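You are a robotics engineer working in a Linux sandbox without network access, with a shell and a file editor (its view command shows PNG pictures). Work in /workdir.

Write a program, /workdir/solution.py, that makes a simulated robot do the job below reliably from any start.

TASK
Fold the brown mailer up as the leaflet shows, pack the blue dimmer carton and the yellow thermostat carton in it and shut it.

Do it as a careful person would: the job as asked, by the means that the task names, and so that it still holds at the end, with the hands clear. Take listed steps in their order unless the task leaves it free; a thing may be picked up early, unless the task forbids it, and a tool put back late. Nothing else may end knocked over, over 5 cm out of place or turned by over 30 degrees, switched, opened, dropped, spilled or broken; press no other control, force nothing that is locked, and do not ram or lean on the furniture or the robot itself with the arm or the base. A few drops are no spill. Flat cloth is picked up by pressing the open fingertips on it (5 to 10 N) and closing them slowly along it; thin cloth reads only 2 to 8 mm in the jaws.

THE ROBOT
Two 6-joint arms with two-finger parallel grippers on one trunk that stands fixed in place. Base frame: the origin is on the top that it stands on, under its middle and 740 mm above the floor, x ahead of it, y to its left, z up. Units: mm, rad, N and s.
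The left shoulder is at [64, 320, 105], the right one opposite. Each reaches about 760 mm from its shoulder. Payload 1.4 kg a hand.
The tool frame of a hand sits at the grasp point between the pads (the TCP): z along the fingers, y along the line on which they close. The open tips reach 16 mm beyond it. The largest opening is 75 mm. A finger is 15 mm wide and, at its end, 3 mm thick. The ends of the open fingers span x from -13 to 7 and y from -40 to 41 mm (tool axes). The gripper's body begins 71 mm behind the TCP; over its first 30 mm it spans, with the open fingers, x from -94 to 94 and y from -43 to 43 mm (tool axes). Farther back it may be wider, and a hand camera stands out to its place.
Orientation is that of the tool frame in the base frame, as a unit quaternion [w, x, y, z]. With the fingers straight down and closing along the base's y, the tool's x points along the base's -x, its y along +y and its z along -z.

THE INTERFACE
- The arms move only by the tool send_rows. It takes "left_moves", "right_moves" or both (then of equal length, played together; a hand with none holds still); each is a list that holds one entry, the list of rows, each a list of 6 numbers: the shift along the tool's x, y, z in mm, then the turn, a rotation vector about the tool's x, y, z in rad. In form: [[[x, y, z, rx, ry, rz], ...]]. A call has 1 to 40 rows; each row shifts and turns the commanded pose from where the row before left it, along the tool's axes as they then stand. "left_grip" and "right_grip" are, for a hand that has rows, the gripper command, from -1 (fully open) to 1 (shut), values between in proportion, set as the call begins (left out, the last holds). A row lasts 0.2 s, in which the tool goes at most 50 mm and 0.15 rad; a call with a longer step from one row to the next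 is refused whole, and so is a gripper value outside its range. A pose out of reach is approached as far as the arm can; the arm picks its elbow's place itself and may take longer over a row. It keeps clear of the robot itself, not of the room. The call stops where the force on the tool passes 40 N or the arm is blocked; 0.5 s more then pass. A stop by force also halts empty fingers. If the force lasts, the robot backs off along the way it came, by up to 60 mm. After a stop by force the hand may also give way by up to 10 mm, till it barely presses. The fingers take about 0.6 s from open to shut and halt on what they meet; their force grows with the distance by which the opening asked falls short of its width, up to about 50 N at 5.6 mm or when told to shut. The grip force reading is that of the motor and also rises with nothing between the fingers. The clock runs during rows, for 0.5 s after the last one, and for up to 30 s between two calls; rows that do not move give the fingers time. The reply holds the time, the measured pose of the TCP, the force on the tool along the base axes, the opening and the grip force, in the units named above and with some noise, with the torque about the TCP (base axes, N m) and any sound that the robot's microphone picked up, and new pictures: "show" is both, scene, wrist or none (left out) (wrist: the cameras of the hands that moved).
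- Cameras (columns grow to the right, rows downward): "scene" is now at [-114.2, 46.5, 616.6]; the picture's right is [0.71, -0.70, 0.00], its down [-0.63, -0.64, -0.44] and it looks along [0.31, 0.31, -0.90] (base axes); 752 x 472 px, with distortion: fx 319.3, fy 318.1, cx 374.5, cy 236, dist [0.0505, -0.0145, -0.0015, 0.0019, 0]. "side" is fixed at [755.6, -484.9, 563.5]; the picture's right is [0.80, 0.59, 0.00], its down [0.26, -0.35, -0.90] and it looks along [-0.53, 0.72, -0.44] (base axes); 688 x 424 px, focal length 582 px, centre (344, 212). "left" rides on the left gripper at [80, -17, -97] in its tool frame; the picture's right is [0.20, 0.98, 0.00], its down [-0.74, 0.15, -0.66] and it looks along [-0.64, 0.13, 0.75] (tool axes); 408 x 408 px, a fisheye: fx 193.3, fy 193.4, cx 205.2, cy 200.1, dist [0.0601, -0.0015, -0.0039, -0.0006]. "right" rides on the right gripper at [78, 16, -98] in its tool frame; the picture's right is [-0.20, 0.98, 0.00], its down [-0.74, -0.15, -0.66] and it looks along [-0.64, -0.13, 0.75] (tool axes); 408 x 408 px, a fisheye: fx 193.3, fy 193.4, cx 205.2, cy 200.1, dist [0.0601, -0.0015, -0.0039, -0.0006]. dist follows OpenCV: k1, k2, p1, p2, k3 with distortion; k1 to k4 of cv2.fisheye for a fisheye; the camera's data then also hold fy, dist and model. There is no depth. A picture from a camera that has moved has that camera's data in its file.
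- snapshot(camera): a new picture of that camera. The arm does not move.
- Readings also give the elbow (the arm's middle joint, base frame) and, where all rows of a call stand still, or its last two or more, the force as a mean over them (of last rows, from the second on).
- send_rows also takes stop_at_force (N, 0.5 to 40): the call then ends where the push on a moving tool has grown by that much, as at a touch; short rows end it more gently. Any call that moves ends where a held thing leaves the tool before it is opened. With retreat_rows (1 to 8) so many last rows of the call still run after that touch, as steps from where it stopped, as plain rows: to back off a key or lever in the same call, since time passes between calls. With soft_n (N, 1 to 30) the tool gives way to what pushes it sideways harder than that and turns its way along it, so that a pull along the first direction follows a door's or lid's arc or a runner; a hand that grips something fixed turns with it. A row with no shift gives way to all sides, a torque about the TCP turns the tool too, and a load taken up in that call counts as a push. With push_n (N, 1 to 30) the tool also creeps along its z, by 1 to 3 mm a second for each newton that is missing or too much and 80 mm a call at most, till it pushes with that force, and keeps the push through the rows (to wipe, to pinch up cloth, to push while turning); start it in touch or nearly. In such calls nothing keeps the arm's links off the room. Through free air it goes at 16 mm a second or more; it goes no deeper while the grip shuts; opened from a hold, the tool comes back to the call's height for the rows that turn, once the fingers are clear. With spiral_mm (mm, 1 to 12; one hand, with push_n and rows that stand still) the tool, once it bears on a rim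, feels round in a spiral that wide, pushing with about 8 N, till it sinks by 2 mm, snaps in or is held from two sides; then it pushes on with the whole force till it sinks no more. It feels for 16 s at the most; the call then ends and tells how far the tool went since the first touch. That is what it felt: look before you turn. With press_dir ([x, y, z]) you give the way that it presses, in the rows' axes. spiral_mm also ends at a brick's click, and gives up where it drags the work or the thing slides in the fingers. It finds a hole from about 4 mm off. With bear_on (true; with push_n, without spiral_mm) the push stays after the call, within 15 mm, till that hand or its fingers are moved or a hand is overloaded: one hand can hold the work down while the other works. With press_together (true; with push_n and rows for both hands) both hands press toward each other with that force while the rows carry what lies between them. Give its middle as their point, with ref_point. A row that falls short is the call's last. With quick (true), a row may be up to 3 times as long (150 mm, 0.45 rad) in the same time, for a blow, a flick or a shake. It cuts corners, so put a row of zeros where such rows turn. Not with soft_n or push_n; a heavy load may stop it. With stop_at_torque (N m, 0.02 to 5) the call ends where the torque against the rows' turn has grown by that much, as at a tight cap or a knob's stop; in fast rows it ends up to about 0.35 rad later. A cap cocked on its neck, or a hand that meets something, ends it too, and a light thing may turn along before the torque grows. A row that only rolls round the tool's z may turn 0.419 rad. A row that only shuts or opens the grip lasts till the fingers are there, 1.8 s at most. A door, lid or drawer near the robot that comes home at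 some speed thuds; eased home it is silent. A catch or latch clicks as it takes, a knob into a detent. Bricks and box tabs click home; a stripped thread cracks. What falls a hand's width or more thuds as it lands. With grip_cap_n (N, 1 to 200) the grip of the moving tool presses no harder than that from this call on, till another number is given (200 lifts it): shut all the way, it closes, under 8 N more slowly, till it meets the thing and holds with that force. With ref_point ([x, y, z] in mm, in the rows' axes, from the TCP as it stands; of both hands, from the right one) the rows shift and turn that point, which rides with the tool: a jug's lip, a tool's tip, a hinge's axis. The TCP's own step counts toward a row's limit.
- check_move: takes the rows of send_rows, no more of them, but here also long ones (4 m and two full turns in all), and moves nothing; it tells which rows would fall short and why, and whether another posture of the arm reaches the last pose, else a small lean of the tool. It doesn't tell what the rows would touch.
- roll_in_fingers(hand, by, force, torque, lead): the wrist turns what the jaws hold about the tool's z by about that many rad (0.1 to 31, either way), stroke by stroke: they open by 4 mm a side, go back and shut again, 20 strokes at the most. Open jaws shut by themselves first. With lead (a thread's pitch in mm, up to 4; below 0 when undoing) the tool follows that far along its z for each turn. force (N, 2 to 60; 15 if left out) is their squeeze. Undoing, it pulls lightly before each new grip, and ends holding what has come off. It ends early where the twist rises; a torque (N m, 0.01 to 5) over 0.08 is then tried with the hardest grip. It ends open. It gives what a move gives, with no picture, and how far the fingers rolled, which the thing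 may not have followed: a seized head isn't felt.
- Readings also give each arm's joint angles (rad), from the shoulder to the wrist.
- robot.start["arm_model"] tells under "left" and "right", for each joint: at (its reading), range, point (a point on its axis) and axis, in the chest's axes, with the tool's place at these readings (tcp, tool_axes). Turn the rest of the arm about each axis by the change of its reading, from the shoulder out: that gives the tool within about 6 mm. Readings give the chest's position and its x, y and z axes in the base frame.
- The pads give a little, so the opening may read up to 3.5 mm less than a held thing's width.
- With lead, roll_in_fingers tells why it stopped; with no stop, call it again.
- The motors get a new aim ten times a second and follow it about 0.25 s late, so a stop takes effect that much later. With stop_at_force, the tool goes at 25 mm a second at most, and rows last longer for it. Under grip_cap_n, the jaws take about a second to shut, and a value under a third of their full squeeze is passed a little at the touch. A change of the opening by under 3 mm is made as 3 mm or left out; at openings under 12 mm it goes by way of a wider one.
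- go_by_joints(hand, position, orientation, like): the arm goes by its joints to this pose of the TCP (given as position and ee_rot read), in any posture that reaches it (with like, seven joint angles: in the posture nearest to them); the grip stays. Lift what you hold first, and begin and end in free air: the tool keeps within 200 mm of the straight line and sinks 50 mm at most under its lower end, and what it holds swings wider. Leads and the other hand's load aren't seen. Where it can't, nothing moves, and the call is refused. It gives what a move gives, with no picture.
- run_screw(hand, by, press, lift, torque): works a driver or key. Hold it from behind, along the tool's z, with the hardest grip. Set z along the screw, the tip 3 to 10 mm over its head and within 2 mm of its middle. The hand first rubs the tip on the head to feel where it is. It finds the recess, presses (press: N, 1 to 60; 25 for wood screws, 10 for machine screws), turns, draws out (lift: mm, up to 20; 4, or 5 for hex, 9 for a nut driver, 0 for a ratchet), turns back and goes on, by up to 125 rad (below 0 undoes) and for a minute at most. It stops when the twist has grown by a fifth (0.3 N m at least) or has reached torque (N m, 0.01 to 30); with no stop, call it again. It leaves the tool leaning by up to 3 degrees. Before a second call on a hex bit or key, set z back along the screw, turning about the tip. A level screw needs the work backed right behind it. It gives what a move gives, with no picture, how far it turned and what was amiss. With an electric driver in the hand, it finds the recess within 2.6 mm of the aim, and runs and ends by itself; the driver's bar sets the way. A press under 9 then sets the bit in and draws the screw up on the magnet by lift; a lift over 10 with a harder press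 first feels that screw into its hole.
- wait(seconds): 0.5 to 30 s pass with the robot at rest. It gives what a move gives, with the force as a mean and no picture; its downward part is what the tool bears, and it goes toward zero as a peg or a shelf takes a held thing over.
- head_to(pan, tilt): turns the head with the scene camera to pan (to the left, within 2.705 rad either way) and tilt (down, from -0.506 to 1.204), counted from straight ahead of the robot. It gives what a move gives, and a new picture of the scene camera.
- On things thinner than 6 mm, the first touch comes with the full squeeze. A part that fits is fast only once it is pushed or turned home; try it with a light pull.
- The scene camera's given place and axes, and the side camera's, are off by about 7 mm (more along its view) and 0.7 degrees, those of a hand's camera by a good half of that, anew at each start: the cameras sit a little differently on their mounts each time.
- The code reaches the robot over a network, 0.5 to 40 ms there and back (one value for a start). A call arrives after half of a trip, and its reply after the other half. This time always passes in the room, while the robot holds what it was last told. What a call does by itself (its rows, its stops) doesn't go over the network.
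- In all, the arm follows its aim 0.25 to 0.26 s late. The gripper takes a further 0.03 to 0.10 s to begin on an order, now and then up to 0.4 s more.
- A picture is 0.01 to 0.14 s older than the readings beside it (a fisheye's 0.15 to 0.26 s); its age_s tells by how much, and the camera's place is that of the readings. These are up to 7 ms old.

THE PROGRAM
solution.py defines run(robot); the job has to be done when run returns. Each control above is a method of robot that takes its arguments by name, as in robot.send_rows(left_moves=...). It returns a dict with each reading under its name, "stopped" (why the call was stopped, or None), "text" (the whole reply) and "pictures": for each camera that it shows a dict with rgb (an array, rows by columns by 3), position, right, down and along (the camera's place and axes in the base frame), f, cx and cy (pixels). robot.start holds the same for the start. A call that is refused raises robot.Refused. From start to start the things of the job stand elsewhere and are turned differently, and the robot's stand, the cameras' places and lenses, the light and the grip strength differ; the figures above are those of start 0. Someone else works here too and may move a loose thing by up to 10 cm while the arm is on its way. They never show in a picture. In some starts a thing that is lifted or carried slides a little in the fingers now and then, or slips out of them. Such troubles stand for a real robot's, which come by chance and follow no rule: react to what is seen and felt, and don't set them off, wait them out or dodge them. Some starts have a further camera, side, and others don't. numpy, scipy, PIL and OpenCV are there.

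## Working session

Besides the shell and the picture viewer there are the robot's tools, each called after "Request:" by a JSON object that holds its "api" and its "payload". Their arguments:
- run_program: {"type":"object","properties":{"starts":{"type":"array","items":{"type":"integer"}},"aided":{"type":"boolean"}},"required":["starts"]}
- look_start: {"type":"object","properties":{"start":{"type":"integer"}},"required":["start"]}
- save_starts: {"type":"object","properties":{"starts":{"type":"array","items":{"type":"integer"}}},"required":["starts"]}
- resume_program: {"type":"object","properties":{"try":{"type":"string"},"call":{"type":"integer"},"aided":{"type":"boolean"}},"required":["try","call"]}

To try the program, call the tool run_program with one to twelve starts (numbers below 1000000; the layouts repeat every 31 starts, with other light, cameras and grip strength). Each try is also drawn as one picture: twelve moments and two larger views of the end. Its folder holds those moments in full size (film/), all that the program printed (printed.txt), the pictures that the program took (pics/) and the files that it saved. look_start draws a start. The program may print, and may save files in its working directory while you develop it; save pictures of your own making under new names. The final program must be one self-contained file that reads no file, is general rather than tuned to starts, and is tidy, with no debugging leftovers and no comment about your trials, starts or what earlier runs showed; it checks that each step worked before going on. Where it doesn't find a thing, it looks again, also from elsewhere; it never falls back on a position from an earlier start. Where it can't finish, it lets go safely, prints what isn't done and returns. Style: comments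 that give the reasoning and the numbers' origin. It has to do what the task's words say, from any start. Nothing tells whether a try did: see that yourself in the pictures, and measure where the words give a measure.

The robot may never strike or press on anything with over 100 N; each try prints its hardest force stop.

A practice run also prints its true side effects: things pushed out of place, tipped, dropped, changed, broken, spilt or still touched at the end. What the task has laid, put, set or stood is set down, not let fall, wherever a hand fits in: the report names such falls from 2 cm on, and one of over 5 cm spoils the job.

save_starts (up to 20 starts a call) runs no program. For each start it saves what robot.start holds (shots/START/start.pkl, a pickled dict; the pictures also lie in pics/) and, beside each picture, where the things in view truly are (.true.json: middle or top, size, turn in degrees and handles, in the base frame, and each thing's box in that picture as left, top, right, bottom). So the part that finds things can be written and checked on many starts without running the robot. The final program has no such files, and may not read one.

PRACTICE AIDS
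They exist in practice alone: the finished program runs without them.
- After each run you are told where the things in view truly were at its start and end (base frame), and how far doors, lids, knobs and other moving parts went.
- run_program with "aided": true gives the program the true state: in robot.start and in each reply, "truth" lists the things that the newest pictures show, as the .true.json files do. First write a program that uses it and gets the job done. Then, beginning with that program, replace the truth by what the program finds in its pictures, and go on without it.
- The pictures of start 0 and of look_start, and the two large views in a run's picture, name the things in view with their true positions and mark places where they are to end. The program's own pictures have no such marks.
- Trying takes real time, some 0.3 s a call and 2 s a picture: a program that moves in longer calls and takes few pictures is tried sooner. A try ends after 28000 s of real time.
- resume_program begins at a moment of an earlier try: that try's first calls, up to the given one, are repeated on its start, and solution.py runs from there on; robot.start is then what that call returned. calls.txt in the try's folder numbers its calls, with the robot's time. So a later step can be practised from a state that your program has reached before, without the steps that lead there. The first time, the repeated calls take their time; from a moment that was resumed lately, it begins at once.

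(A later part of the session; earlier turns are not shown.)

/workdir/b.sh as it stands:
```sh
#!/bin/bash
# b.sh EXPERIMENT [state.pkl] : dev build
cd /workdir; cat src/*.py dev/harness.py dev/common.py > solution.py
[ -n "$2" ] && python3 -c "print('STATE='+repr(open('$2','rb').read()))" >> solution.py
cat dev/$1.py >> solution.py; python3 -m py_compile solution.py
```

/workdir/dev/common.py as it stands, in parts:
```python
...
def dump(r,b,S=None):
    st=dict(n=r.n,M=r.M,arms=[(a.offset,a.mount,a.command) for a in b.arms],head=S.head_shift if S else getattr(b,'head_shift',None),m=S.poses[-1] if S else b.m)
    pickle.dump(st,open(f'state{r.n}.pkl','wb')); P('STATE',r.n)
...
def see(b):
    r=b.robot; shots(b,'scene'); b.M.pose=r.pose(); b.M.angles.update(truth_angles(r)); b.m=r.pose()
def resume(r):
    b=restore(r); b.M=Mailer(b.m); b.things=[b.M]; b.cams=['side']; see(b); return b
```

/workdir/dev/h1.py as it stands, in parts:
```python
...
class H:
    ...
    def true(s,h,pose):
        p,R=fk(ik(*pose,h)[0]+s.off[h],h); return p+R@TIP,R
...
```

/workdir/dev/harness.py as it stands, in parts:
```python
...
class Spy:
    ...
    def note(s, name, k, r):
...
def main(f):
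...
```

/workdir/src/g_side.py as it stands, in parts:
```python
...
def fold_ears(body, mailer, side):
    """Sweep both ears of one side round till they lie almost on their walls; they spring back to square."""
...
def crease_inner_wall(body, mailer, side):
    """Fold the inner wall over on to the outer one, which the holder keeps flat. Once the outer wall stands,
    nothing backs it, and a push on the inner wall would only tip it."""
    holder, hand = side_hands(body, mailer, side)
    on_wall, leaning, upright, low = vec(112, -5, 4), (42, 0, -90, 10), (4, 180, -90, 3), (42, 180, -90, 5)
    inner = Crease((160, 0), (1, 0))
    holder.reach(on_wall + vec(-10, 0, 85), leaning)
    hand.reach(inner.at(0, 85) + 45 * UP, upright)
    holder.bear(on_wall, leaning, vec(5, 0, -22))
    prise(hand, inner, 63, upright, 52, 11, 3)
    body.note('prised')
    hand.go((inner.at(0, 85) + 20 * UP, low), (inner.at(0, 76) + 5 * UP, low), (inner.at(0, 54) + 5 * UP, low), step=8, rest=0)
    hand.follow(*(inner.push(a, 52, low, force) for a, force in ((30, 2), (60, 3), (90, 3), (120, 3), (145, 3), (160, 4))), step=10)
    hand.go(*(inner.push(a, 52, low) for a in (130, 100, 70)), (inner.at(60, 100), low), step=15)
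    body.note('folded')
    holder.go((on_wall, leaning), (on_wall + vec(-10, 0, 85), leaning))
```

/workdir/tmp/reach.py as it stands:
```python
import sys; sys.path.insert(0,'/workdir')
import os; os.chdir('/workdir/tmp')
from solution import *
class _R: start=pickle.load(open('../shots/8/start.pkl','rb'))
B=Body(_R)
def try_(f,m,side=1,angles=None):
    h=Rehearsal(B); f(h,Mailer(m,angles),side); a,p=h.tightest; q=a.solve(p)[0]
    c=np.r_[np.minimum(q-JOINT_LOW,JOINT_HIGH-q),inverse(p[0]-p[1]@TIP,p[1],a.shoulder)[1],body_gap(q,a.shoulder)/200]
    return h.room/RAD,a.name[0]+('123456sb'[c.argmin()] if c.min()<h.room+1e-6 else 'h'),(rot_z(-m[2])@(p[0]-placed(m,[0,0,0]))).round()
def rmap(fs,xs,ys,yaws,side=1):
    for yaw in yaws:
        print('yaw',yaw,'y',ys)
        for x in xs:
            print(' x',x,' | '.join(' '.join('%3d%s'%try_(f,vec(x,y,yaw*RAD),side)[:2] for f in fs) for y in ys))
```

```bash
cd /workdir; cat dev/harness.py dev/common.py dev/x8.py; cat src/b_flat.py src/d_cal.py src/e_drag.py
```

```text
# ================================================================== DEV HARNESS
import pickle, time, traceback
np.set_printoptions(precision=1, suppress=True, linewidth=220)
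_OUT = open('out.txt', 'w')
def P(*a): print(*a, file=_OUT, flush=True)
class Spy:
    def __init__(s, robot):
        s._r = robot; s.start = robot.start; s.Refused = robot.Refused; s.T = {}; s.log = []; s.n = 0; s.t = 0; s.body = None; s.tag = ''
        s.note('start', {}, robot.start)
    def note(s, name, k, r):
        s.t = r.get('t', s.t)
        if r.get('truth'):
            s.T = {t['name'].replace('brown mailer ', ''): t for t in r['truth']}
            if 'brown mailer' in s.T: s.M = s.T['brown mailer']
        cm = {a.name: (a.command, a.offset.copy(), a.mount) for a in s.body.arms} if s.body else None
        s.log.append(dict(n=s.n, name=name, tag=s.tag, args={a: b for a, b in k.items() if 'moves' not in a}, reply=dict(r), cmd=cm))
        if r.get('stopped') or 'out of reach' in r.get('text', ''):
            P(f'  !! call {s.n} {s.tag}:', (r.get('stopped') or [l for l in r['text'].split('\n') if 'reach' in l][0])[:260])
        for l in r.get('text', '').split('\n'):
            if any(w in l for w in ('sound', 'click', 'heard', 'thud')): P(f'  ~~ call {s.n} {s.tag}:', l[:160])
    def __getattr__(s, name):
        def f(**k):
            r = getattr(s._r, name)(**k); s.n += 1; s.note(name, k, r); return r
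        return f
    def pose(s): return vec(*s.M['centre'][:2], s.M['yaw'] * RAD)
    def ang(s, n): return s.T[n]['now'] if n in s.T else float('nan')
    def hinges(s):
        sh = lambda n: ''.join(w[0] for w in n.split())
        return ' '.join(f"{sh(n)}={v['now']:.0f}" for n, v in sorted(s.T.items()) if abs(v.get('now', 0)) > 1.5)
    def rep(s, tag, *arms):
        t = f'{s.n} {tag}:'
        if hasattr(s, 'M'):
            m = s.pose(); Rm = rot_z(m[2]); c = vec(m[0], m[1], 0)
            for a in arms:
                p = a.pose()[0]
                t += f" {a.name[0]} {Rm.T @ (p - c)} e{Rm.T @ (p - a.aim()[0])} F{Rm.T @ a.force} w{a.opening:.0f}"
            t += f" | M{s.M['centre'][:2]} {s.M['yaw']} t{s.M['tilt']} " + s.hinges()
        P(t)
def main(f):
    def run(robot):
        spy = Spy(robot); t0 = time.process_time()
        try: f(spy)
        except Exception as e: P('EXC', ' < '.join(f'{f.name}:{f.lineno}' for f in traceback.extract_tb(e.__traceback__)[:0:-1]), repr(e)[:200])
        P(f'calls {spy.n} t {spy.t} cpu {time.process_time() - t0:.0f}')
        pickle.dump(spy.log, open('log.pkl', 'wb'))
    return run
def parks(b): return {a:(vec(230,-a.side*400,110),tool(10,-a.side*30,180)) for a in b.arms}
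def park(b,*arms):
    for a in arms or b.arms: b.travel(a,parks(b)[a],75)
def survey_poses(arm,pose,count):
    mid=placed(pose,[0,30,0]); out=[]
    for dx,dy,z,tilt,turn,cam in [(50,0,100,10,0,0),(20,70,70,30,-50,40),(80,-50,80,25,70,70),(60,60,100,15,60,-10),(0,-40,60,35,-20,20),(90,10,60,20,-80,80)][:count]:
        p=vec(np.clip(mid[0],200,260)+dx,arm.side*np.clip(arm.side*mid[1]+dy,-260,80),z)
        az=np.arctan2(*(p-arm.shoulder)[1::-1])/RAD
        for extra in range(0,60,10):
            T=tool(tilt+extra/2,az+arm.side*turn*(1-extra/60),180+arm.side*cam*(1-extra/60))
            if arm.solve((p,T))[1]>.1: out.append((p,T)); break
    return out
def prepare(r,goal):
    b=r.body=Body(r); L,R=b.arms
    park(b)
    S=Survey(b); S.poses.append(r.pose())
    def scene(): return View(b.take(r.head_to(pan=0.,tilt=1.15))['pictures']['scene'])
    def rp(): P(L.offset/([RAD]*6+[1]*3),R.offset/([RAD]*6+[1]*3),S.head_shift,(S.poses[-1]-r.pose())*[1,1,1/RAD])
    P('scene',S.add(scene()))
    for a in b.arms:
        P(a.name,S.survey(a,survey_poses(a,S.poses[-1],3))); park(b,a); rp()
    for k in range(7):
        m=r.pose(); turn=wrap(goal[2]-m[2]); d=np.linalg.norm(placed(goal,PIVOT)-placed(m,PIVOT))
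        if abs(turn)<4*RAD and d<15: break
        for u in (1,.7,.5,.35,.25):
            sub=between(m,goal,u); pl=plan_stroke(b,m,sub,lambda p:p[0]<380)
            if pl: break
        stroke(b,pl); scene(); P('stroke',u,sub*[1,1,1/RAD],r.pose()*[1,1,1/RAD],[(rot_z(-m[2])@(p[0][0]-placed(m,[0,0,0]))).round() for p in pl.values()],L.offset[8].round(1),R.offset[8].round(1))
    park(b)
    v=scene(); S.poses.append(r.pose()); P('scene',S.add(v))
    for a in b.arms:
        P(a.name,S.survey(a,survey_poses(a,S.poses[-1],3))); park(b,a); rp()
    return b,S
def dump(r,b,S=None):
    st=dict(n=r.n,M=r.M,arms=[(a.offset,a.mount,a.command) for a in b.arms],head=S.head_shift if S else getattr(b,'head_shift',None),m=S.poses[-1] if S else b.m)
    pickle.dump(st,open(f'state{r.n}.pkl','wb')); P('STATE',r.n)
def restore(r):
    st=pickle.loads(STATE); s=dict(r.start); s['pictures']={h:dict(rgb=np.zeros((9,9,3),np.uint8),dist=[0]*5,f=1,cx=0,cy=0,right=[1,0,0],down=[0,1,0],along=[0,0,1],position=[0,0,0]) for h in('left','right')}
    r.start=s; b=r.body=Body(r); r.n=st['n']; r.M=st['M']; b.head_shift=st['head']; b.m=st['m']
    for a,(o,m,c) in zip(b.arms,st['arms']): a.offset,a.mount,a.command=o,m,c
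    return b

def at(m,point,tilt,toward,camera):
    return placed(m,point), rot_z(m[2])@tool(tilt,toward,camera)
def lower(pose,width):
    """pose whose lower fingertip (middle of its end) is at pose's point"""
    p,R=pose; y=R[:,1]*np.sign(R[2,1]); return p+y*(width/2+1.5)-R[:,0]*1,R
def shots(b,*cams):
    for c in cams: b.robot.snapshot(camera=c)
def pit(pose,a): return pose[0],pose[1]@rot([0,-a*RAD,0])
def _note(b,tag,*cams):
    r=b.robot; shots(b,'scene',*(cams or getattr(b,'cams',()))); r.rep(tag,*[a for a in b.arms if a.name[0] in getattr(b,'who','lr')])
Body.note=_note
if 'Rehearsal' in globals(): Rehearsal.note=lambda *a:None
def goto(b,goal,tol=8):
    r=b.robot
    for k in range(7):
        m=r.pose(); turn=wrap(goal[2]-m[2]); d=np.linalg.norm(placed(goal,PIVOT)-placed(m,PIVOT))
        if abs(turn)<3*RAD and d<tol: break
        for u in (1.15,.7,.5,.35,.25):
            sub=between(m,goal,u); pl=plan_stroke(b,m,sub,lambda p:p[0]<360)
            if pl: break
        stroke(b,pl); park(b); shots(b,'scene'); P('stroke',u,sub*[1,1,1/RAD],r.pose()*[1,1,1/RAD])
        if not hasattr(r._r,'snapshot') or type(r._r).__name__=='Fake': break
    b.m=r.pose()

def truth_angles(r):
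    out={}
    for n,v in r.T.items():
        if 'now' not in v: continue
        w=n.split(); sd={'right':'+','left':'-'}.get(w[0],''); k=' '.join(w[1:] if sd else w)
        k={'front wall':'front','back wall':'back','tuck flap':'tuck','outer wall':'outer','wall top':'top','inner wall':'inner','lid wing':'wing'}.get(k,k)
        out[k+sd]=v['now']
    return out
def see(b):
    r=b.robot; shots(b,'scene'); b.M.pose=r.pose(); b.M.angles.update(truth_angles(r)); b.m=r.pose()
def resume(r):
    b=restore(r); b.M=Mailer(b.m); b.things=[b.M]; b.cams=['side']; see(b); return b
def ex(r):
    b=resume(r); L,R=b.arms; b.cams=[]; real=type(r._r).__name__!='Fake'; b.who='l'
    raise_front_wall(b,b.M,1); b.note('done'); park(b,L)
    if real: see(b)
    dump(r,b); b.who='r'
    if b.M.angles['front']<60: return
    carry(b,b.M,1,vec(290,0,270*RAD)); park(b); b.note('done'); see(b); dump(r,b)
run=main(ex)

# ------------------------------------------------------------------ the flat blank
# Mailer axes: origin under the middle of the floor panel, X along the front wall, Y toward the
# lid. Sizes (mm) are measured on the blank; the card is 3 mm thick.

# Free edges of the +X half; None breaks the line at slits and tabs, which show badly.
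OUTLINE = [(10, -121.3), (90, -121.3), None, (91, -119.5), (119.5, -117.3), (145, -103.5), (145, -64.5), None,
           (147, -60), (156, -60), None, (163, -56), (223, -53), (223, -42), None, (223, -18), (223, 18), None,
           (223, 42), (223, 53), (163, 56), None, (156, 60), (147, 60), None, (145, 64.5), (145, 103.5),
           (119.5, 117.3), None, (100, 129), (116, 143.5), (128, 160), (135.5, 173), (135.5, 208), (83, 227), None,
           (77, 238), (77, 270), (74, 281), (66, 289), (55, 291.5), (0, 291.5)]
SLOTS = [(84.2, 18), (84.2, 43), (89.3, 43), (89.3, 18), (84.2, 18), None,
         (84.2, -43), (84.2, -18), (89.3, -18), (89.3, -43), (84.2, -43)]


def edge_points(line, spacing=4):
    """Points and outward normals along a line of the +X half and its mirror image."""
    out = []
    for a, b in zip(line, line[1:]):
        if a and b:
            a, b = vec(*a, 0), vec(*b, 0)
            n = max(1, int(np.linalg.norm(b - a) / spacing))
            out += [np.r_[a + (b - a) * (i + .5) / n, np.cross(unit(b - a), UP)] for i in range(n)]
    out = np.vstack([out, np.array(out) * [-1, 1, 1, -1, 1, 1]])
    return out[:, :3], out[:, 3:]


RIM, WITH_SLOTS = edge_points(OUTLINE), edge_points(OUTLINE + [None] + SLOTS)


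def placed(pose, points):
    """Base-frame places of points given in mailer axes; pose is (x, y, yaw)."""
    return np.asarray(points, float) @ rot_z(pose[2]).T + vec(pose[0], pose[1], 0)


def redness(view):
    """log(R/G): above 0.1 on card, below -0.06 on the green top, whatever the shade."""
    return np.log((view.smooth[..., 0] + 6) / (view.smooth[..., 1] + 6))


def cardness(view):
    """+1 on card, -1 on the green top, 0 on whatever else may hide either."""
    red, (r, g, b) = redness(view), np.moveaxis(view.smooth + 6, 2, 0)
    return ((red > .1) & (red < .5) & (g > b * 1.05) & (g > 35)) * 1. - ((red < -.06) & (g > b) & (g > 35))


def outline_probes(depth):
    """Points (mailer axes) `depth` inside and outside the blank's outline, and +1 or -1 for each."""
    points, out = RIM[0][::2], RIM[1][::2]
    return np.vstack([points - out * depth, points + out * depth]), np.repeat([1., -1.], len(points))


def aim_camera(view, pose):
    """Turn a hand's camera, which may be read 10 degrees wrong, to where the blank's outline matches best."""
    card, (points, signs) = cv2.GaussianBlur(cardness(view), (0, 0), 2), outline_probes(7)
    points, span = placed(pose, points), np.arange(-12, 13, 1.5)
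    turns = [np.r_[0, 0, 0, view.R @ vec(a, b, c) * RAD * 200] for a in span for b in span for c in (-6, -3, 0, 3, 6)]
    view.move(max(turns, key=lambda turn: sample(card, view.project(points, turn)) @ signs))


def fit_camera(view, pose, reaches=(12, 7, 4, 3, 2.5)):
    """Move a view's camera till the flat blank at `pose` lies on its outline in the picture.
    Gives the information matrix of that camera pose, or None where too little shows."""
    red, turn = redness(view), rot_z(pose[2])
    for reach in reaches:
        flat, out = RIM if reach > 5 else WITH_SLOTS
        points, out = placed(pose, flat), out @ turn.T
        points[:, 2] = np.where(((view.t - points) * out).sum(1) > 0, 0, 3)   # near edges show their foot
        uv, n = view.across(points, np.cross(UP, out), out)
        s, v = profiles(red, uv, n, reach + 2)
        lit = profiles(view.smooth[..., 1], uv, n, reach + 2)[1] > 30
        step = (v[:, 2:-6] - v[:, 6:-2]) * (v[:, :-8] > .1) * (v[:, 8:] < -.06) * lit[:, 8:]
        d, ok = peaks(s[4:-4], step, .1)
        if ok.sum() < 40:
            return None
        points, n, goal = points[ok], n[ok], (uv + n * d[:, None])[ok]
        for _ in range(4):
            miss, J = ((view.project(points) - goal) * n).sum(1), view.jacobian(points, n)
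            w = 1 / (1 + (miss / (reach / 4)) ** 2)
            info = J.T @ (J * w[:, None])
            view.move(-np.linalg.solve(info + np.eye(6) * 1e-3, J.T @ (w * miss)))
    return info if (abs(miss) < 1).sum() > 60 and np.median(abs(miss)) < .5 else None


def finger_edges():
    """Points, tangents and outward normals (tool axes) of the open fingers' outline as their camera sees it."""
    outer, inner = np.arange(12., -47, -2), np.arange(12., -23, -2)
    lines = [(np.c_[0 * outer + 6, np.interp(outer, [-48, -12, 13], [59.1, 44.15, 39.7]), outer], 1),
             (np.c_[np.interp(inner, [-24, -8, 0, 6, 13], [-35.1, -23.9, -18.4, -13, -6.7]), 0 * inner + 37.5, inner], -1)]
    half = np.vstack([np.c_[p, np.gradient(p, axis=0), np.tile([0, out, 0], (len(p), 1))] for p, out in lines])
    both = np.vstack([half, half * np.tile([1, -1, 1], 3)])
    return both[:, :3], both[:, 3:6], both[:, 6:]


def fit_mount(views, R, t):
    """A hand camera's true pose in tool axes, from where the open fingers show in its pictures.
    The given pose (R, t) is off by some 3.5 mm and 0.3 degrees, which sets the weights."""
    view, (points, tangents, out) = views[0], finger_edges()
    grey = np.max([v.smooth.mean(2) for v in views], 0)      # only the fingers are dark in all
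    kept, view.R, view.t = (view.R, view.t), R, t
    total, prior = np.zeros(6), np.diag(vec(7, 7, 7, 1.7, 1.7, 1.7) ** -2.)
    for reach in (14, 10, 7, 5, 4, 3, 2.5, 2.5):
        uv, n = view.across(points, tangents, out)
        s, v = profiles(grey, uv, n, reach + 1)
        d, ok = peaks(s[2:-2], (v[:, 4:] - v[:, :-4]) * (v[:, :-4] < 100), 14)
        goal = uv + n * d[:, None]
        for _ in range(3):
            miss, J = ((view.project(points) - goal) * n).sum(1), view.jacobian(points, n)
            w = ok / (1 + (miss / (reach / 5)) ** 2) / 6
            shift = -np.linalg.solve(J.T @ (J * w[:, None]) + prior, J.T @ (w * miss) + prior @ total)
            total += shift
            view.move(shift)
    mount, (view.R, view.t) = (view.R, view.t), kept
    return mount if (ok & (abs(miss) < 1)).mean() > .6 else (R, t)


# ------------------------------------------------------------------ calibration on the flat blank

AHEAD = vec(0, .46, 1.28, 1.40, 0, 0)     # joint angles: the hand points down, 340 mm ahead


class Survey:
    """Finds the arms' joint offsets and the head camera's true place from pictures of the flat
    blank: it is a large, flat target of known shape that every camera can see."""

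    def __init__(self, body):
        self.body, self.poses, self.looks = body, [], []
        self.head_shift = np.zeros(6)

    def add(self, view, arm=None, q=None):
        """Enter a picture of the blank at its newest place. Tells whether the outline was found."""
        given = (view.R, view.t) if arm is None else None
        if arm is None:
            view.move(self.head_shift)
        pose = self.poses[-1]
        info = fit_camera(view, pose)
        if info is None:
            return False
        # Edges are found to some 0.7 px; the joints' play lets a hand's camera wander by 1.2 mm more.
        spread = np.linalg.inv(info + np.eye(6) * 1e-4) * .5 + np.eye(6) * (1.5 if arm else .1)
        back = rot_z(-pose[2])
        self.looks.append((arm, q, given, len(self.poses) - 1, back @ view.R, back @ (view.t - placed(pose, [0, 0, 0])),
                           np.linalg.cholesky(np.linalg.inv(spread)).T))
        return True

    def solve(self):
        arms = self.body.arms

        def misfit(x):
            offsets, head, poses = x[:18].reshape(2, 9), x[18:24], x[24:].reshape(-1, 3)
            out = [head / [7, 7, 7, 2.5, 2.5, 2.5], ((poses - self.poses) / [50, 50, .2]).ravel()]
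            for arm, offset in zip(arms, offsets):
                # The hand lies 2 to 6 degrees off its reading, yet straight ahead only some millimetres.
                drift = arm.true_tcp(AHEAD, offset)[0] - forward(AHEAD, arm.shoulder)[0]
                out += [offset[:6] / RAD / [.6, .6, .6, 3.5, 3.5, 3.5], drift / 5]
            for arm, q, given, k, R, t, weight in self.looks:
                if arm:
                    A, a = arm.camera_at(q, offsets[arms.index(arm)])
                else:
                    A, a = rot(head[3:] / 200) @ given[0], given[1] + head[:3]
                miss = weight @ np.r_[a - placed(poses[k], t), rotvec(A @ (rot_z(poses[k, 2]) @ R).T) * 200]
                out.append(miss / (1 + miss @ miss / 25) ** .25)      # a wrong match counts for less
            return np.concatenate(out)

        x = np.r_[arms[0].offset, arms[1].offset, self.head_shift, np.ravel(self.poses)]
        x = least_squares(misfit, x, x_scale='jac', max_nfev=15).x
        arms[0].offset, arms[1].offset, self.head_shift = x[:9], x[9:18], x[18:24]
        self.poses = list(x[24:].reshape(-1, 3))

    def survey(self, arm, poses):
        """Picture the blank from several poses of one hand, whose fingers are open."""
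        views = []
        for pose in poses:
            self.body.travel(arm, pose, 75)
            views.append((self.body.hand_view(arm), arm.joints()))
        if arm.mount is arm.given_mount:
            arm.mount = fit_mount([view for view, _ in views], *arm.mount)
        found = 0
        for view, q in views:
            view.R, view.t = arm.camera_at(q, arm.offset)
            if sum(look[0] is arm for look in self.looks) < 2:
                aim_camera(view, self.poses[-1])
            if self.add(view, arm, q):
                found += 1
                self.solve()
        return found



# ------------------------------------------------------------------ sliding the blank

# Places on the blank (mailer axes) where a fingertip can bear without covering a crease.
PRESS_POINTS = [vec(s * x, y, 4) for x, y in ((0, -90), (65, -90), (0, 0), (60, 0), (125, 0), (190, 0), (65, 90), (0, 180),
                                              (55, 180), (0, 260)) for s in ((1, -1) if x else (1,))]
PIVOT = vec(0, 35, 0)                    # about the middle of the blank's area
TOP_FRICTION = .55                       # of card on the top, from the force that makes it slide


def between(a, b, u):
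    """The blank's pose at the part `u` of a slide from a to b: it turns evenly about its middle."""
    yaw = a[2] + wrap(b[2] - a[2]) * u
    middle = placed(a, PIVOT) * (1 - u) + placed(b, PIVOT) * u
    return np.r_[(middle - rot_z(yaw) @ PIVOT)[:2], yaw]


def bearing_pose(arm, point, turn):
    """Fingertips on a point, leaning the more the farther it is; the camera is `turn` from facing the shoulder."""
    out = point - arm.shoulder
    azimuth = np.arctan2(out[1], out[0]) / RAD
    return point, tool(np.clip((np.hypot(*out[:2]) - 250) / 5, 10, 45), azimuth, azimuth + 180 + arm.side * turn)


def plan_stroke(body, a, b, supported):
    """For each hand the poses in which it follows a point of the blank from a to b, or None if there are none."""
    options = []
    for arm in body.arms:
        options.append([])
        for point in PRESS_POINTS:
            way = [placed(between(a, b, u), point) for u in np.linspace(0, 1, 7)]
            if all(map(supported, way)):
                paths = [[bearing_pose(arm, p, turn) for p in way] for turn in (0, 45, 90)]
                rooms = [arm.room(path[::3] + [(p + 45 * UP, R) for p, R in path[::6]]) for path in paths]
                if max(rooms) > .06:
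                    options[-1].append((min(max(rooms), .2), np.array(way), paths[np.argmax(rooms)]))
    # Far apart, the fingertips turn the blank without slipping; side by side, the arms do not cross.
    pairs = [(min(l[0], r[0]) * 500 + min(np.linalg.norm(l[1][0] - r[1][0]), 300), l[2], r[2])
             for l in options[0] for r in options[1]
             if (l[1] - r[1])[:, 1].min() > 120 and np.linalg.norm(l[1][0] - r[1][0]) > 200]
    return dict(zip(body.arms, max(pairs, key=lambda pair: pair[0])[1:])) if pairs else None


def stroke(body, paths, press=7):
    """Bear on the blank with both shut hands and slide it along their paths."""
    for arm, path in paths.items():
        body.travel(arm, (path[0][0] + 45 * UP, path[0][1]), 0)
    body.touch({arm: path[0] for arm, path in paths.items()})
    pulled = {}
    for arm, path in paths.items():
        moves = np.gradient([p for p, _ in path], axis=0)
        pulls = moves / np.maximum(np.linalg.norm(moves, axis=1), 2)[:, None] * TOP_FRICTION
        pulled[arm] = [arm.loaded(pose, (pull - UP) * press) for pose, pull in zip(path, pulls)]
    body.move(pulled, step=18)
    # The sideways strain is let out first, or the fingers would flick the blank as they leave it.
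    body.move({arm: [arm.pose(), (arm.pose()[0] + 45 * UP, path[-1][1])] for arm, path in paths.items()})
```

```bash
cd /workdir; cat tmp/steps.py tmp/dry.py tmp/lg.py dev/sheet.py; ls runs | tail -3; ls runs/047_start8
```

```text
from reach import *
class Log(Rehearsal):
    def move(s,paths,**k):
        for arm,poses in paths.items():
            for pose in poses if isinstance(poses,list) else [poses]:
                q,room=arm.solve(pose); bl=s.balls[arm]=arm.balls(q,s.w.get(arm,0) if 'grip' not in k else k['grip'].get(arm,0))
                c=np.r_[np.minimum(q-JOINT_LOW,JOINT_HIGH-q),inverse(pose[0]-pose[1]@TIP,pose[1],arm.shoulder)[1],body_gap(q,arm.shoulder)/200]
                hh=gap_between(*s.balls.values()) if len(s.balls)==2 else 99
                fr=panel_frames(s.M.angles); lid=placed(s.M.pose,np.vstack([CLOUDS[n]@fr[n][0].T+fr[n][1] for n in s.parts])); lid=np.pad(lid,((0,0),(0,1)))
                lg=gap_between(bl[4:],lid); tb=(bl[8:,2]-bl[8:,3])[:25].min()
                if room/RAD<s.lim[0] or hh<s.lim[1] or lg<s.lim[2] or tb<5:
                    print(arm.name[0],(rot_z(-s.M.pose[2])@(pose[0]-placed(s.M.pose,[0,0,0]))).round(),'room %d%s hands %d lid %d(%d) table %d'%(room/RAD,'123456sb'[c.argmin()],hh,lg,4+(cdist(bl[4:,:3],lid[:,:3]).min(1)-bl[4:,3]).argmin(),tb))
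        s.w.update(k.get('grip',{}))
    def travel(s,arm,pose,opening): s.w[arm]=opening; s.move({arm:pose})
def show(f,m,angles,side=1,lim=(8,25,10),parts=('lid','wing+','wing-','tuck','back')):
    h=Log(B); h.w={}; h.M=Mailer(m,angles); h.lim=lim; h.parts=parts; print('--',f.__name__); f(h,h.M,side)
A=vec(291,-1,-90*RAD); UPW=dict(back=78,front=80)
# dry run against an ideal robot: checks code, reach and row limits. dry.py START [x y yaw]
import sys,pickle,json,glob,os,numpy as np
sys.path.insert(0,'/workdir'); os.chdir('/workdir/tmp')
import solution as S
from scipy.spatial.transform import Rotation as Rot
class Fake:
    class Refused(Exception): pass
    def __init__(s,st):
        s.start=pickle.load(open(f'../shots/{st}/start.pkl','rb')); s.start['truth']=json.load(open(f'../shots/{st}/pics/000_scene.true.json'))['things']
        if len(sys.argv)>2:
            m=[t for t in s.start['truth'] if t['name']=='brown mailer'][0]; m['centre'][:2]=map(float,sys.argv[2:4]); m['yaw']=float(sys.argv[4])
        s.cur=dict(s.start); s.cur['stopped']=None; s.cur['text']=''; s.track=[]
    def send_rows(s,**k):
        for h in('left','right'):
            if h+'_moves' in k:
                p=np.array(s.cur[h+'_position'],float);R=S.from_quat(s.cur[h+'_ee_rot']); assert len(k[h+'_moves'][0])<=40
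                if h+'_grip' in k: s.cur[h+'_gripper_width']=37.5*(1-k[h+'_grip'])
                for r in k[h+'_moves'][0]:
                    assert np.linalg.norm(r[:3])<=50 and np.linalg.norm(r[3:])<=.15,r
                    p=p+R@r[:3];R=R@S.rot(r[3:])
                q=Rot.from_matrix(R).as_quat(); s.cur[h+'_position']=list(p); s.cur[h+'_ee_rot']=[q[3],*q[:3]]
        return dict(s.cur)
    def __getattr__(s,n): return lambda **k:dict(s.cur)
F=Fake(int(sys.argv[1]))
if hasattr(S,"STATE"):
    st=pickle.loads(S.STATE)
    for h,(o,m,c) in zip(("left","right"),st["arms"]):
        q=Rot.from_matrix(c[1]).as_quat()
        for d in (F.cur,F.start): d[h+"_position"]=list(c[0]); d[h+"_ee_rot"]=[q[3],*q[:3]]
S.Arm.loaded=lambda s,p,f:p
S.Body.holds=lambda *a,**k:True
S.run(F)
#S.run(Fake(int(sys.argv[1])))
t=open('out.txt').read().split('\n'); print('\n'.join(t[-int(os.environ.get('N',8)):]))
# lg.py RUN a b [hands] : fingertip (mailer axes, truth pose), error to command, force
import sys,glob,pickle,os
sys.path.insert(0,'/workdir'); os.chdir('/workdir/tmp')
from solution import *
run=sys.argv[1]
run=sorted(glob.glob('/workdir/runs/*'),key=lambda d:int(os.path.basename(d).split('_')[0]))[-1] if run=='L' else glob.glob('/workdir/runs/%03d_*'%int(run))[0]
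log=pickle.load(open(run+'/log.pkl','rb')); a,b=map(int,sys.argv[2:4]); hands=sys.argv[4] if len(sys.argv)>4 else 'lr'
class _R: start=pickle.load(open('../shots/8/start.pkl','rb'))
B=Body(_R); Ms=[(e['n'],t) for e in log for t in e['reply'].get('truth') or [] if t['name']=='brown mailer']
for e in log:
    if a<=e['n']<=b and e['name'] not in('snapshot',) and e['cmd']:
        r=e['reply']; s=f"{e['n']} {e['name'][:4]} t={r.get('t')}"; M=min(Ms,key=lambda m:abs(m[0]-e['n']-.6))[1]; W=rot_z(M['yaw']*RAD).T; c=vec(*M['centre'][:2],0)
        for arm in B.arms:
            if arm.name[0] in hands and arm.name+'_position' in r:
                arm.read(r); arm.command,arm.offset,_=e['cmd'][arm.name]; p=arm.pose()[0]
                s+=f" | {arm.name[0]} {W@(p-c)} e{W@(p-arm.aim()[0])} F{W@arm.force} w{arm.opening:.0f} oz{arm.offset[8]:.1f}"
        print(s,(r.get('stopped') or '')[:70])
# contact sheet of a run's pictures: sheet.py run cam1,cam2 [first last] [scale] [cols]
import sys,glob,cv2,numpy as np,os
run=sys.argv[1]
if run=='L': run=sorted(glob.glob('runs/*'),key=lambda d:int(os.path.basename(d).split('_')[0]))[-1]
elif not run.startswith('runs'): run=glob.glob('runs/%03d_*'%int(run))[0]
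cams=sys.argv[2].split(',');a,b=(int(sys.argv[3]),int(sys.argv[4])) if len(sys.argv)>3 else (1,9999)
Hh=int(sys.argv[5]) if len(sys.argv)>5 else 300; Wd=int(sys.argv[6]) if len(sys.argv)>6 else 1500
fs=[f for f in sorted(glob.glob(run+'/pics/*.png')) if os.path.basename(f)[:-4].split('_')[1] in cams and a<=int(os.path.basename(f).split('_')[0])<=b]
if cams==['film']: fs=sorted(glob.glob(run+'/film/*.png'))[a:b+1]
rows=[[]];w=0
for f in fs:
    im=cv2.imread(f)
    if 'CROP' in os.environ and im.shape[1]>500:
        x0,y0,x1,y1=map(int,os.environ['CROP'].split(','));im=im[y0:y1,x0:x1]
    im=(255*(im/255.)**.8).astype(np.uint8)
    im=cv2.resize(im,(im.shape[1]*Hh//im.shape[0],Hh),interpolation=cv2.INTER_AREA if Hh<im.shape[0] else cv2.INTER_CUBIC);cv2.putText(im,os.path.basename(f)[:-4],(3,14),0,.5,(0,255,255),1)
    if w+im.shape[1]>Wd: rows.append([]);w=0
    rows[-1].append(im);w+=im.shape[1]
rows=[np.hstack(r) for r in rows if r];W=max(r.shape[1] for r in rows)
cv2.imwrite('tmp/s.png',np.vstack([np.pad(r,((0,0),(0,W-r.shape[1]),(0,0))) for r in rows]));print(len(fs))
045_start8
046_start8
047_start8
calls.txt
film
film.png
log.pkl
out.txt
pics
printed.txt
solution.py
state121.pkl
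state133.pkl
```

```bash
cd /workdir; cat tmp/reach.py; ls runs/047_start8/pics | tail -4; python3 - <<'E'
import pickle,json
log=pickle.load(open('runs/047_start8/log.pkl','rb'))
for t in log[-1]['reply']['truth']: print(t)
print(json.load(open('shots/8/pics/000_scene.true.json')).keys())
for t in json.load(open('shots/8/pics/000_scene.true.json'))['things']: print(t)
E
```

```text
import sys; sys.path.insert(0,'/workdir')
import os; os.chdir('/workdir/tmp')
from solution import *
class _R: start=pickle.load(open('../shots/8/start.pkl','rb'))
B=Body(_R)
def try_(f,m,side=1,angles=None):
    h=Rehearsal(B); f(h,Mailer(m,angles),side); a,p=h.tightest; q=a.solve(p)[0]
    c=np.r_[np.minimum(q-JOINT_LOW,JOINT_HIGH-q),inverse(p[0]-p[1]@TIP,p[1],a.shoulder)[1],body_gap(q,a.shoulder)/200]
    return h.room/RAD,a.name[0]+('123456sb'[c.argmin()] if c.min()<h.room+1e-6 else 'h'),(rot_z(-m[2])@(p[0]-placed(m,[0,0,0]))).round()
def rmap(fs,xs,ys,yaws,side=1):
    for yaw in yaws:
        print('yaw',yaw,'y',ys)
        for x in xs:
            print(' x',x,' | '.join(' '.join('%3d%s'%try_(f,vec(x,y,yaw*RAD),side)[:2] for f in fs) for y in ys))
165_scene.json
165_scene.png
166_scene.json
166_scene.png
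{'name': 'brown mailer', 'centre': [291.0, -1.0, 2.0], 'size': [186.0, 118.0, 3.0], 'yaw': -90.0, 'tilt': 0, 'foot_top_z': [0.0, 3.0]}
{'name': 'blue dimmer carton', 'centre': [252.0, 468.0, 19.0], 'size': [75.0, 50.0, 22.0], 'yaw': 48.0, 'tilt': 0, 'foot_top_z': [8.0, 30.0]}
{'name': 'brown mailer inside', 'top': [295.0, -1.0, 3.0], 'size': [142.0, 91.0], 'yaw': -90.0}
{'name': 'yellow thermostat carton', 'centre': [185.0, 528.0, 17.0], 'size': [62.0, 42.0, 18.0], 'yaw': 48.0, 'tilt': 0, 'foot_top_z': [8.0, 26.0]}
{'name': 'order board', 'centre': [220.0, 497.0, 4.0], 'size': [130.0, 190.0, 8.0], 'yaw': 48.0, 'tilt': 0, 'foot_top_z': [0.0, 8.0]}
{'name': 'brown mailer left inner wall', 'centre': [293.0, 193.0, 3.0], 'handles': [[293.0, 217.0, 3.0]], 'moves': 'turns', 'axis': [1.0, -0.01, 0.0], 'pivot': [292.0, 162.0, 2.0], 'now': -0.0, 'shut_open': [90.0, 0.0]}
{'name': 'brown mailer right inner wall', 'centre': [290.0, -195.0, 2.0], 'handles': [[290.0, -218.0, 2.0]], 'moves': 'turns', 'axis': [-1.0, 0.01, 0.0], 'pivot': [290.0, -164.0, 2.0], 'now': 0.0, 'shut_open': [90.0, 0.0]}
{'name': 'brown mailer left wall top', 'centre': [292.0, 159.0, 2.0], 'moves': 'turns', 'axis': [1.0, -0.01, 0.0], 'pivot': [292.0, 156.0, 2.0], 'now': 0.3, 'shut_open': [90.0, 0.0]}
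{'name': 'brown mailer right wall top', 'centre': [290.0, -161.0, 2.0], 'moves': 'turns', 'axis': [-1.0, 0.01, 0.0], 'pivot': [290.0, -157.0, 2.0], 'now': -0.0, 'shut_open': [90.0, 0.0]}
{'name': 'brown mailer left front ear', 'centre': [221.0, 115.0, 30.0], 'handles': [[216.0, 135.0, 25.0]], 'moves': 'turns', 'axis': [0.19, 0.0, -0.98], 'pivot': [227.0, 90.0, 33.0], 'now': -15.5, 'shut_open': [90.0, 0.0]}
{'name': 'brown mailer right front ear', 'centre': [219.0, -115.0, 30.0], 'handles': [[214.0, -135.0, 25.0]], 'moves': 'turns', 'axis': [-0.19, 0.0, 0.98], 'pivot': [226.0, -90.0, 33.0], 'now': -15.5, 'shut_open': [90.0, 0.0]}
{'name': 'brown mailer left outer wall', 'centre': [292.0, 124.0, 2.0], 'moves': 'turns', 'axis': [1.0, -0.01, 0.0], 'pivot': [292.0, 93.0, 2.0], 'now': 0.6, 'shut_open': [90.0, 0.0]}
{'name': 'brown mailer right outer wall', 'centre': [290.0, -126.0, 2.0], 'moves': 'turns', 'axis': [-1.0, 0.01, 0.0], 'pivot': [291.0, -94.0, 2.0], 'now': 0.0, 'shut_open': [90.0, 0.0]}
{'name': 'brown mailer left back ear', 'centre': [363.0, 114.0, 30.0], 'handles': [[367.0, 135.0, 25.0]], 'moves': 'turns', 'axis': [0.22, 0.0, 0.98], 'pivot': [358.0, 89.0, 33.0], 'now': -12.6, 'shut_open': [90.0, 0.0]}
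{'name': 'brown mailer left lid wing', 'centre': [377.0, 104.0, 120.0], 'handles': [[379.0, 127.0, 132.0]], 'moves': 'turns', 'axis': [0.21, 0.0, 0.98], 'pivot': [376.0, 81.0, 118.0], 'now': 0.0, 'shut_open': [90.0, 0.0]}
{'name': 'brown mailer right back ear', 'centre': [362.0, -117.0, 30.0], 'handles': [[365.0, -137.0, 25.0]], 'moves': 'turns', 'axis': [-0.22, 0.0, -0.98], 'pivot': [357.0, -91.0, 33.0], 'now': -12.6, 'shut_open': [90.0, 0.0]}
dict_keys(['time_s', 'things'])
{'name': 'brown mailer', 'centre': [219.0, 135.0, 2.0], 'size': [186.0, 118.0, 3.0], 'yaw': 94.0, 'tilt': 0, 'foot_top_z': [0.0, 3.0], 'box': [371, 258, 470, 340]}
{'name': 'blue dimmer carton', 'centre': [252.0, 468.0, 19.0], 'size': [75.0, 50.0, 22.0], 'yaw': 48.0, 'tilt': 0, 'foot_top_z': [8.0, 30.0], 'box': [305, 203, 329, 232]}
{'name': 'brown mailer inside', 'top': [215.0, 135.0, 3.0], 'size': [142.0, 91.0], 'yaw': 94.0}
{'name': 'yellow thermostat carton', 'centre': [185.0, 528.0, 17.0], 'size': [62.0, 42.0, 18.0], 'yaw': 48.0, 'tilt': 0, 'foot_top_z': [8.0, 26.0], 'box': [283, 211, 291, 227]}
{'name': 'order board', 'centre': [220.0, 497.0, 4.0], 'size': [130.0, 190.0, 8.0], 'yaw': 48.0, 'tilt': 0, 'foot_top_z': [0.0, 8.0], 'box': [282, 200, 341, 244]}
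{'name': 'brown mailer left inner wall', 'centre': [233.0, -59.0, 2.0], 'handles': [[235.0, -82.0, 2.0]], 'moves': 'turns', 'axis': [-1.0, -0.07, 0.0], 'pivot': [231.0, -28.0, 2.0], 'now': 0.0, 'shut_open': [90.0, 0.0], 'box': [483, 310, 531, 373]}
{'name': 'brown mailer left wall top', 'centre': [230.0, -25.0, 2.0], 'moves': 'turns', 'axis': [-1.0, -0.07, 0.0], 'pivot': [230.0, -21.0, 2.0], 'now': 0.0, 'shut_open': [90.0, 0.0], 'box': [481, 308, 501, 356]}
{'name': 'brown mailer left front ear', 'centre': [316.0, 25.0, 2.0], 'handles': [[314.0, 4.0, 2.0]], 'moves': 'turns', 'axis': [-1.0, -0.07, 0.0], 'pivot': [316.0, 52.0, 2.0], 'now': -0.0, 'shut_open': [90.0, 0.0], 'box': [469, 273, 499, 304]}
{'name': 'brown mailer left outer wall', 'centre': [228.0, 10.0, 2.0], 'moves': 'turns', 'axis': [-1.0, -0.07, 0.0], 'pivot': [226.0, 42.0, 2.0], 'now': -0.0, 'shut_open': [90.0, 0.0], 'box': [449, 294, 500, 357]}
{'name': 'brown mailer right inner wall', 'centre': [205.0, 328.0, 2.0], 'handles': [[203.0, 352.0, 2.0]], 'moves': 'turns', 'axis': [1.0, 0.07, 0.0], 'pivot': [207.0, 297.0, 2.0], 'now': 0.0, 'shut_open': [90.0, 0.0], 'box': [325, 238, 371, 282]}
{'name': 'brown mailer right wall top', 'centre': [207.0, 294.0, 2.0], 'moves': 'turns', 'axis': [1.0, 0.07, 0.0], 'pivot': [208.0, 291.0, 2.0], 'now': 0.0, 'shut_open': [90.0, 0.0], 'box': [346, 247, 373, 282]}
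{'name': 'brown mailer left back ear', 'centre': [138.0, 12.0, 2.0], 'handles': [[144.0, -8.0, 2.0]], 'moves': 'turns', 'axis': [-1.0, -0.07, 0.0], 'pivot': [134.0, 39.0, 2.0], 'now': 0.0, 'shut_open': [90.0, 0.0], 'box': [436, 340, 473, 374]}
{'name': 'brown mailer right back ear', 'centre': [122.0, 244.0, 2.0], 'handles': [[124.0, 265.0, 2.0]], 'moves': 'turns', 'axis': [1.0, 0.07, 0.0], 'pivot': [121.0, 218.0, 2.0], 'now': 0.0, 'shut_open': [90.0, 0.0], 'box': [340, 288, 371, 320]}
{'name': 'brown mailer right outer wall', 'centre': [210.0, 259.0, 2.0], 'moves': 'turns', 'axis': [1.0, 0.07, 0.0], 'pivot': [212.0, 228.0, 2.0], 'now': -0.0, 'shut_open': [90.0, 0.0], 'box': [347, 247, 396, 297]}
```

View /workdir/runs/047_start8/film.png

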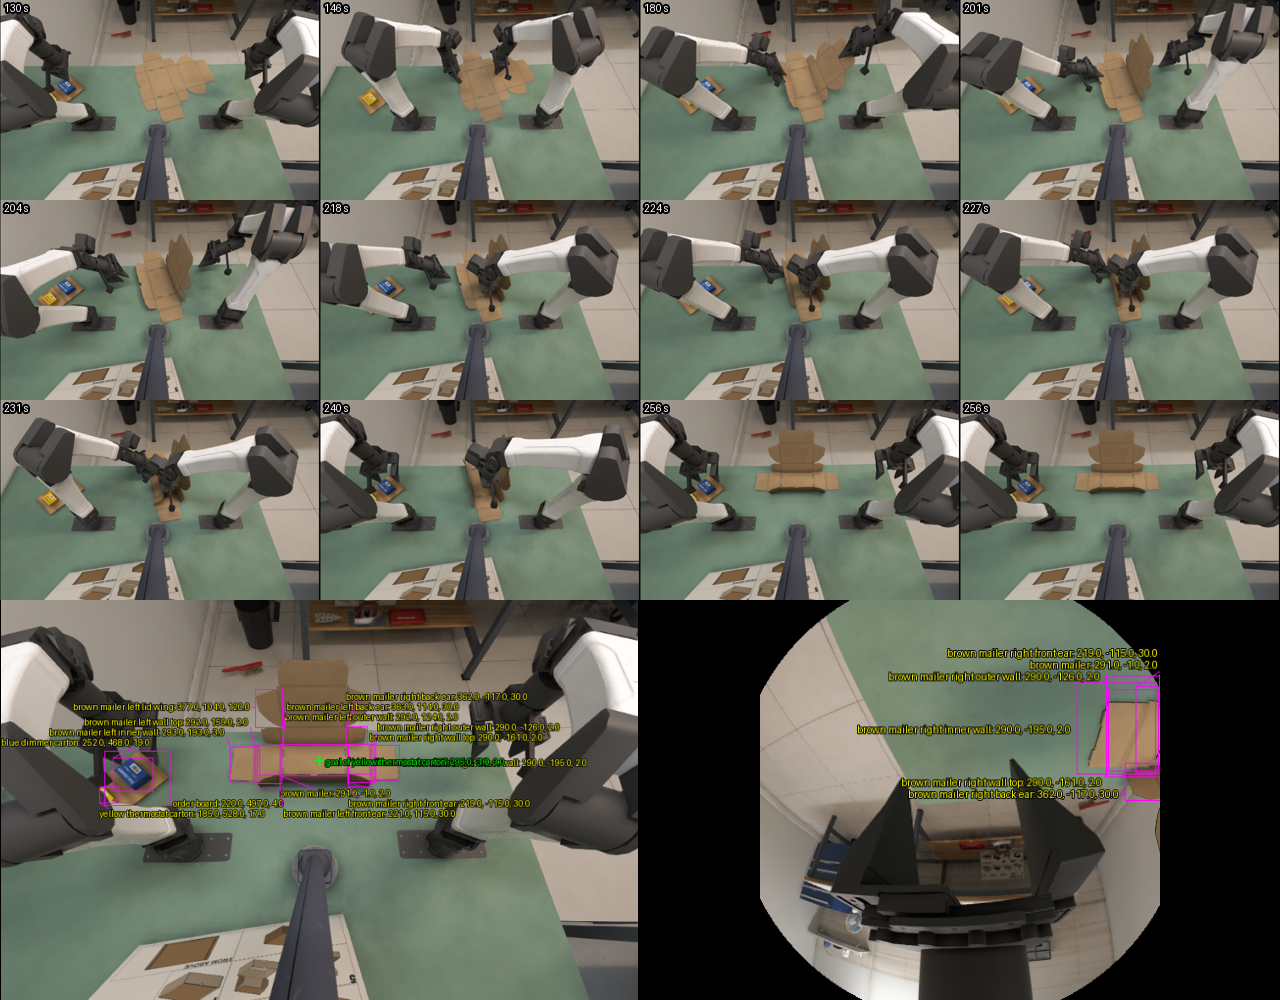

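```bash
cd /workdir; sed -i 's/vec(112, -5, 4), (42, 0, -90, 10)/vec(112, -15, 4), (42, 0, -90, 16)/' src/g_side.py
cat > dev/x8.py <<'E'
def ex(r):
    b=resume(r); L,R=b.arms; b.cams=['side']; real=type(r._r).__name__!='Fake'; b.who='lr'
    fold_ears(b,b.M,1); b.note('ears')
    if real: see(b)
    dump(r,b)
    crease_inner_wall(b,b.M,1); b.note('inner')
    if real: see(b)
    dump(r,b)
run=main(ex)
E
./b.sh x8 runs/047_start8/state133.pkl; N=12 python3 tmp/dry.py 8 291 -1 -90 | cut -c1-200
```

```text
163 prised: l [112. -15.   4.] e[0. 0. 0.] F[-0.3 -0.3  0.6] w0 r [245.  -0.  26.] e[-0. -0. -0.] F[0.2 0.2 0.2] w0 | M[291.0, -1.0] -90.0 t0 
167 follow [206.5   0.   24.9] lag [0. 0. 0.]: l [112. -15.   4.] e[0. 0. 0.] F[-0.3 -0.3  0.6] w0 r [206.5  -0.   24.9] e[-0. -0. -0.] F[0.2 0.2 0.2] w0 | M[291.0, -1.0] -90.0 t0 
170 follow [188.6   0.   45. ] lag [0. 0. 0.]: l [112. -15.   4.] e[0. 0. 0.] F[-0.3 -0.3  0.6] w0 r [188.6  -0.   45. ] e[-0. -0. -0.] F[0.2 0.2 0.2] w0 | M[291.0, -1.0] -90.0 t0 
173 follow [163.    0.   53.5] lag [0. 0. 0.]: l [112. -15.   4.] e[0. 0. 0.] F[-0.3 -0.3  0.6] w0 r [163.    0.   53.5] e[-0. -0. -0.] F[0.2 0.2 0.2] w0 | M[291.0, -1.0] -90.0 t0 
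176 follow [136.6   0.   48. ] lag [0. 0. 0.]: l [112. -15.   4.] e[0. 0. 0.] F[-0.3 -0.3  0.6] w0 r [136.6   0.   48. ] e[-0. -0. -0.] F[0.2 0.2 0.2] w0 | M[291.0, -1.0] -90.0 t0 
179 follow [119.1   0.   33.8] lag [0. 0. 0.]: l [112. -15.   4.] e[0. 0. 0.] F[-0.3 -0.3  0.6] w0 r [119.1  -0.   33.8] e[-0. -0. -0.] F[0.2 0.2 0.2] w0 | M[291.0, -1.0] -90.0 t0 
182 follow [112.2   0.   22.1] lag [0. 0. 0.]: l [112. -15.   4.] e[0. 0. 0.] F[-0.3 -0.3  0.6] w0 r [112.2  -0.   22.1] e[-0. -0. -0.] F[0.2 0.2 0.2] w0 | M[291.0, -1.0] -90.0 t0 
185 folded: l [112. -15.   4.] e[0. 0. 0.] F[-0.3 -0.3  0.6] w0 r [210.   -0.   88.1] e[-0. -0. -0.] F[0.2 0.2 0.2] w0 | M[291.0, -1.0] -90.0 t0 
188 inner: l [102. -15.  89.] e[-0.  0.  0.] F[-0.3 -0.3  0.6] w0 r [210.   -0.   88.1] e[-0. -0. -0.] F[0.2 0.2 0.2] w0 | M[291.0, -1.0] -90.0 t0 
STATE 188
calls 188 t 0.0 cpu 0
```

Request:
{"api": "resume_program", "payload": {"try": "047_start8", "call": 133, "aided": true}}

```text
start 8: the program ran to its end; ended at 327 s after 56 calls; force stops 0; side effects: none; picture: runs/048_start8/film.png
truly, at the start (base frame, mm): brown mailer middle [219.0, 135.0, 2.0], turned 94.0 degrees; blue dimmer carton middle [252.0, 468.0, 19.0], turned 48.0 degrees; brown mailer inside top [215.0, 135.0, 3.0], turned 94.0 degrees; yellow thermostat carton middle [185.0, 528.0, 17.0], turned 48.0 degrees; order board middle [220.0, 497.0, 4.0], turned 48.0 degrees; brown mailer left inner wall middle [233.0, -59.0, 2.0], turned to 0.0 degrees (shut 90.0, open 0.0); brown mailer left wall top middle [230.0, -25.0, 2.0], turned to 0.0 degrees (shut 90.0, open 0.0); brown mailer left front ear middle [316.0, 25.0, 2.0], turned to -0.0 degrees (shut 90.0, open 0.0); brown mailer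 left outer wall middle [228.0, 10.0, 2.0], turned to -0.0 degrees (shut 90.0, open 0.0); brown mailer right inner wall middle [205.0, 328.0, 2.0], turned to 0.0 degrees (shut 90.0, open 0.0); brown mailer right wall top middle [207.0, 294.0, 2.0], turned to 0.0 degrees (shut 90.0, open 0.0); brown mailer left back ear middle [138.0, 12.0, 2.0], turned to 0.0 degrees (shut 90.0, open 0.0); brown mailer right back ear middle [122.0, 244.0, 2.0], turned to 0.0 degrees (shut 90.0, open 0.0); brown mailer right outer wall middle [210.0, 259.0, 2.0], turned to -0.0 degrees (shut 90.0, open 0.0)
truly, at the end (base frame, mm): brown mailer middle [276.0, 10.0, 2.0], turned -80.0 degrees; blue dimmer carton middle [252.0, 468.0, 19.0], turned 48.0 degrees; brown mailer inside top [279.0, 11.0, 3.0], turned -80.0 degrees; yellow thermostat carton middle [185.0, 528.0, 17.0], turned 48.0 degrees; brown mailer right front ear middle [231.0, -116.0, 31.0], turned to 7.2 degrees (shut 90.0, open 0.0); brown mailer right inner wall middle [303.0, -147.0, 39.0], turned to 20.3 degrees (shut 90.0, open 0.0); brown mailer right back ear middle [342.0, -74.0, 40.0], turned to 80.2 degrees (shut 90.0, open 0.0); brown mailer right outer wall middle [297.0, -113.0, 2.0], turned to 0.0 degrees (shut 90.0, open 0.0); brown mailer right wall top middle [303.0, -145.0, 5.0], turned to 68.0 degrees (shut 90.0, open 0.0); brown mailer front wall middle [207.0, -2.0, 31.0], turned to 70.9 degrees (shut 90.0, open 0.0); brown mailer right lid wing middle [408.0, -73.0, 108.0], turned to 0.2 degrees (shut 90.0, open 0.0); brown mailer back wall middle [348.0, 23.0, 29.0], turned to 61.9 degrees (shut 90.0, open 0.0); brown mailer lid middle [390.0, 30.0, 108.0], turned to -0.1 degrees (shut 90.0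, open 0.0); brown mailer tuck flap middle [429.0, 37.0, 183.0], turned to 0.3 degrees (shut 90.0, open 0.0); brown mailer left front ear middle [181.0, 111.0, 28.0], turned to -15.0 degrees (shut 90.0, open 0.0); brown mailer left outer wall middle [254.0, 133.0, 2.0], turned to 0.1 degrees (shut 90.0, open 0.0)
truly, parts that move: brown mailer left inner wall turns from 90 (shut) to 0 (open) degrees: 0 at the start, 0 to 0 on the way, -0 at the end; brown mailer left wall top turns from 90 (shut) to 0 (open) degrees: 0 at the start, 0 to 0.3 on the way, 0.3 at the end; brown mailer left front ear turns from 90 (shut) to 0 (open) degrees: -0 at the start, -33.8 to 0.3 on the way, -15 at the end; brown mailer left outer wall turns from 90 (shut) to 0 (open) degrees: -0 at the start, -0 to 0.9 on the way, 0.1 at the end; brown mailer right inner wall turns from 90 (shut) to 0 (open) degrees: 0 at the start, 0 to 42.8 on the way, 20.3 at the end; brown mailer right wall top turns from 90 (shut) to 0 (open) degrees: 0 at the start, 0 to 133.8 on the way, 68 at the end; brown mailer left back ear turns from 90 (shut) to 0 (open) degrees: 0 at the start, -12.6 to 0 on the way, -8.8 at the end; brown mailer right back ear turns from 90 (shut) to 0 (open) degrees: 0 at the start, -12.6 to 154.7 on the way, 80.2 at the end
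```

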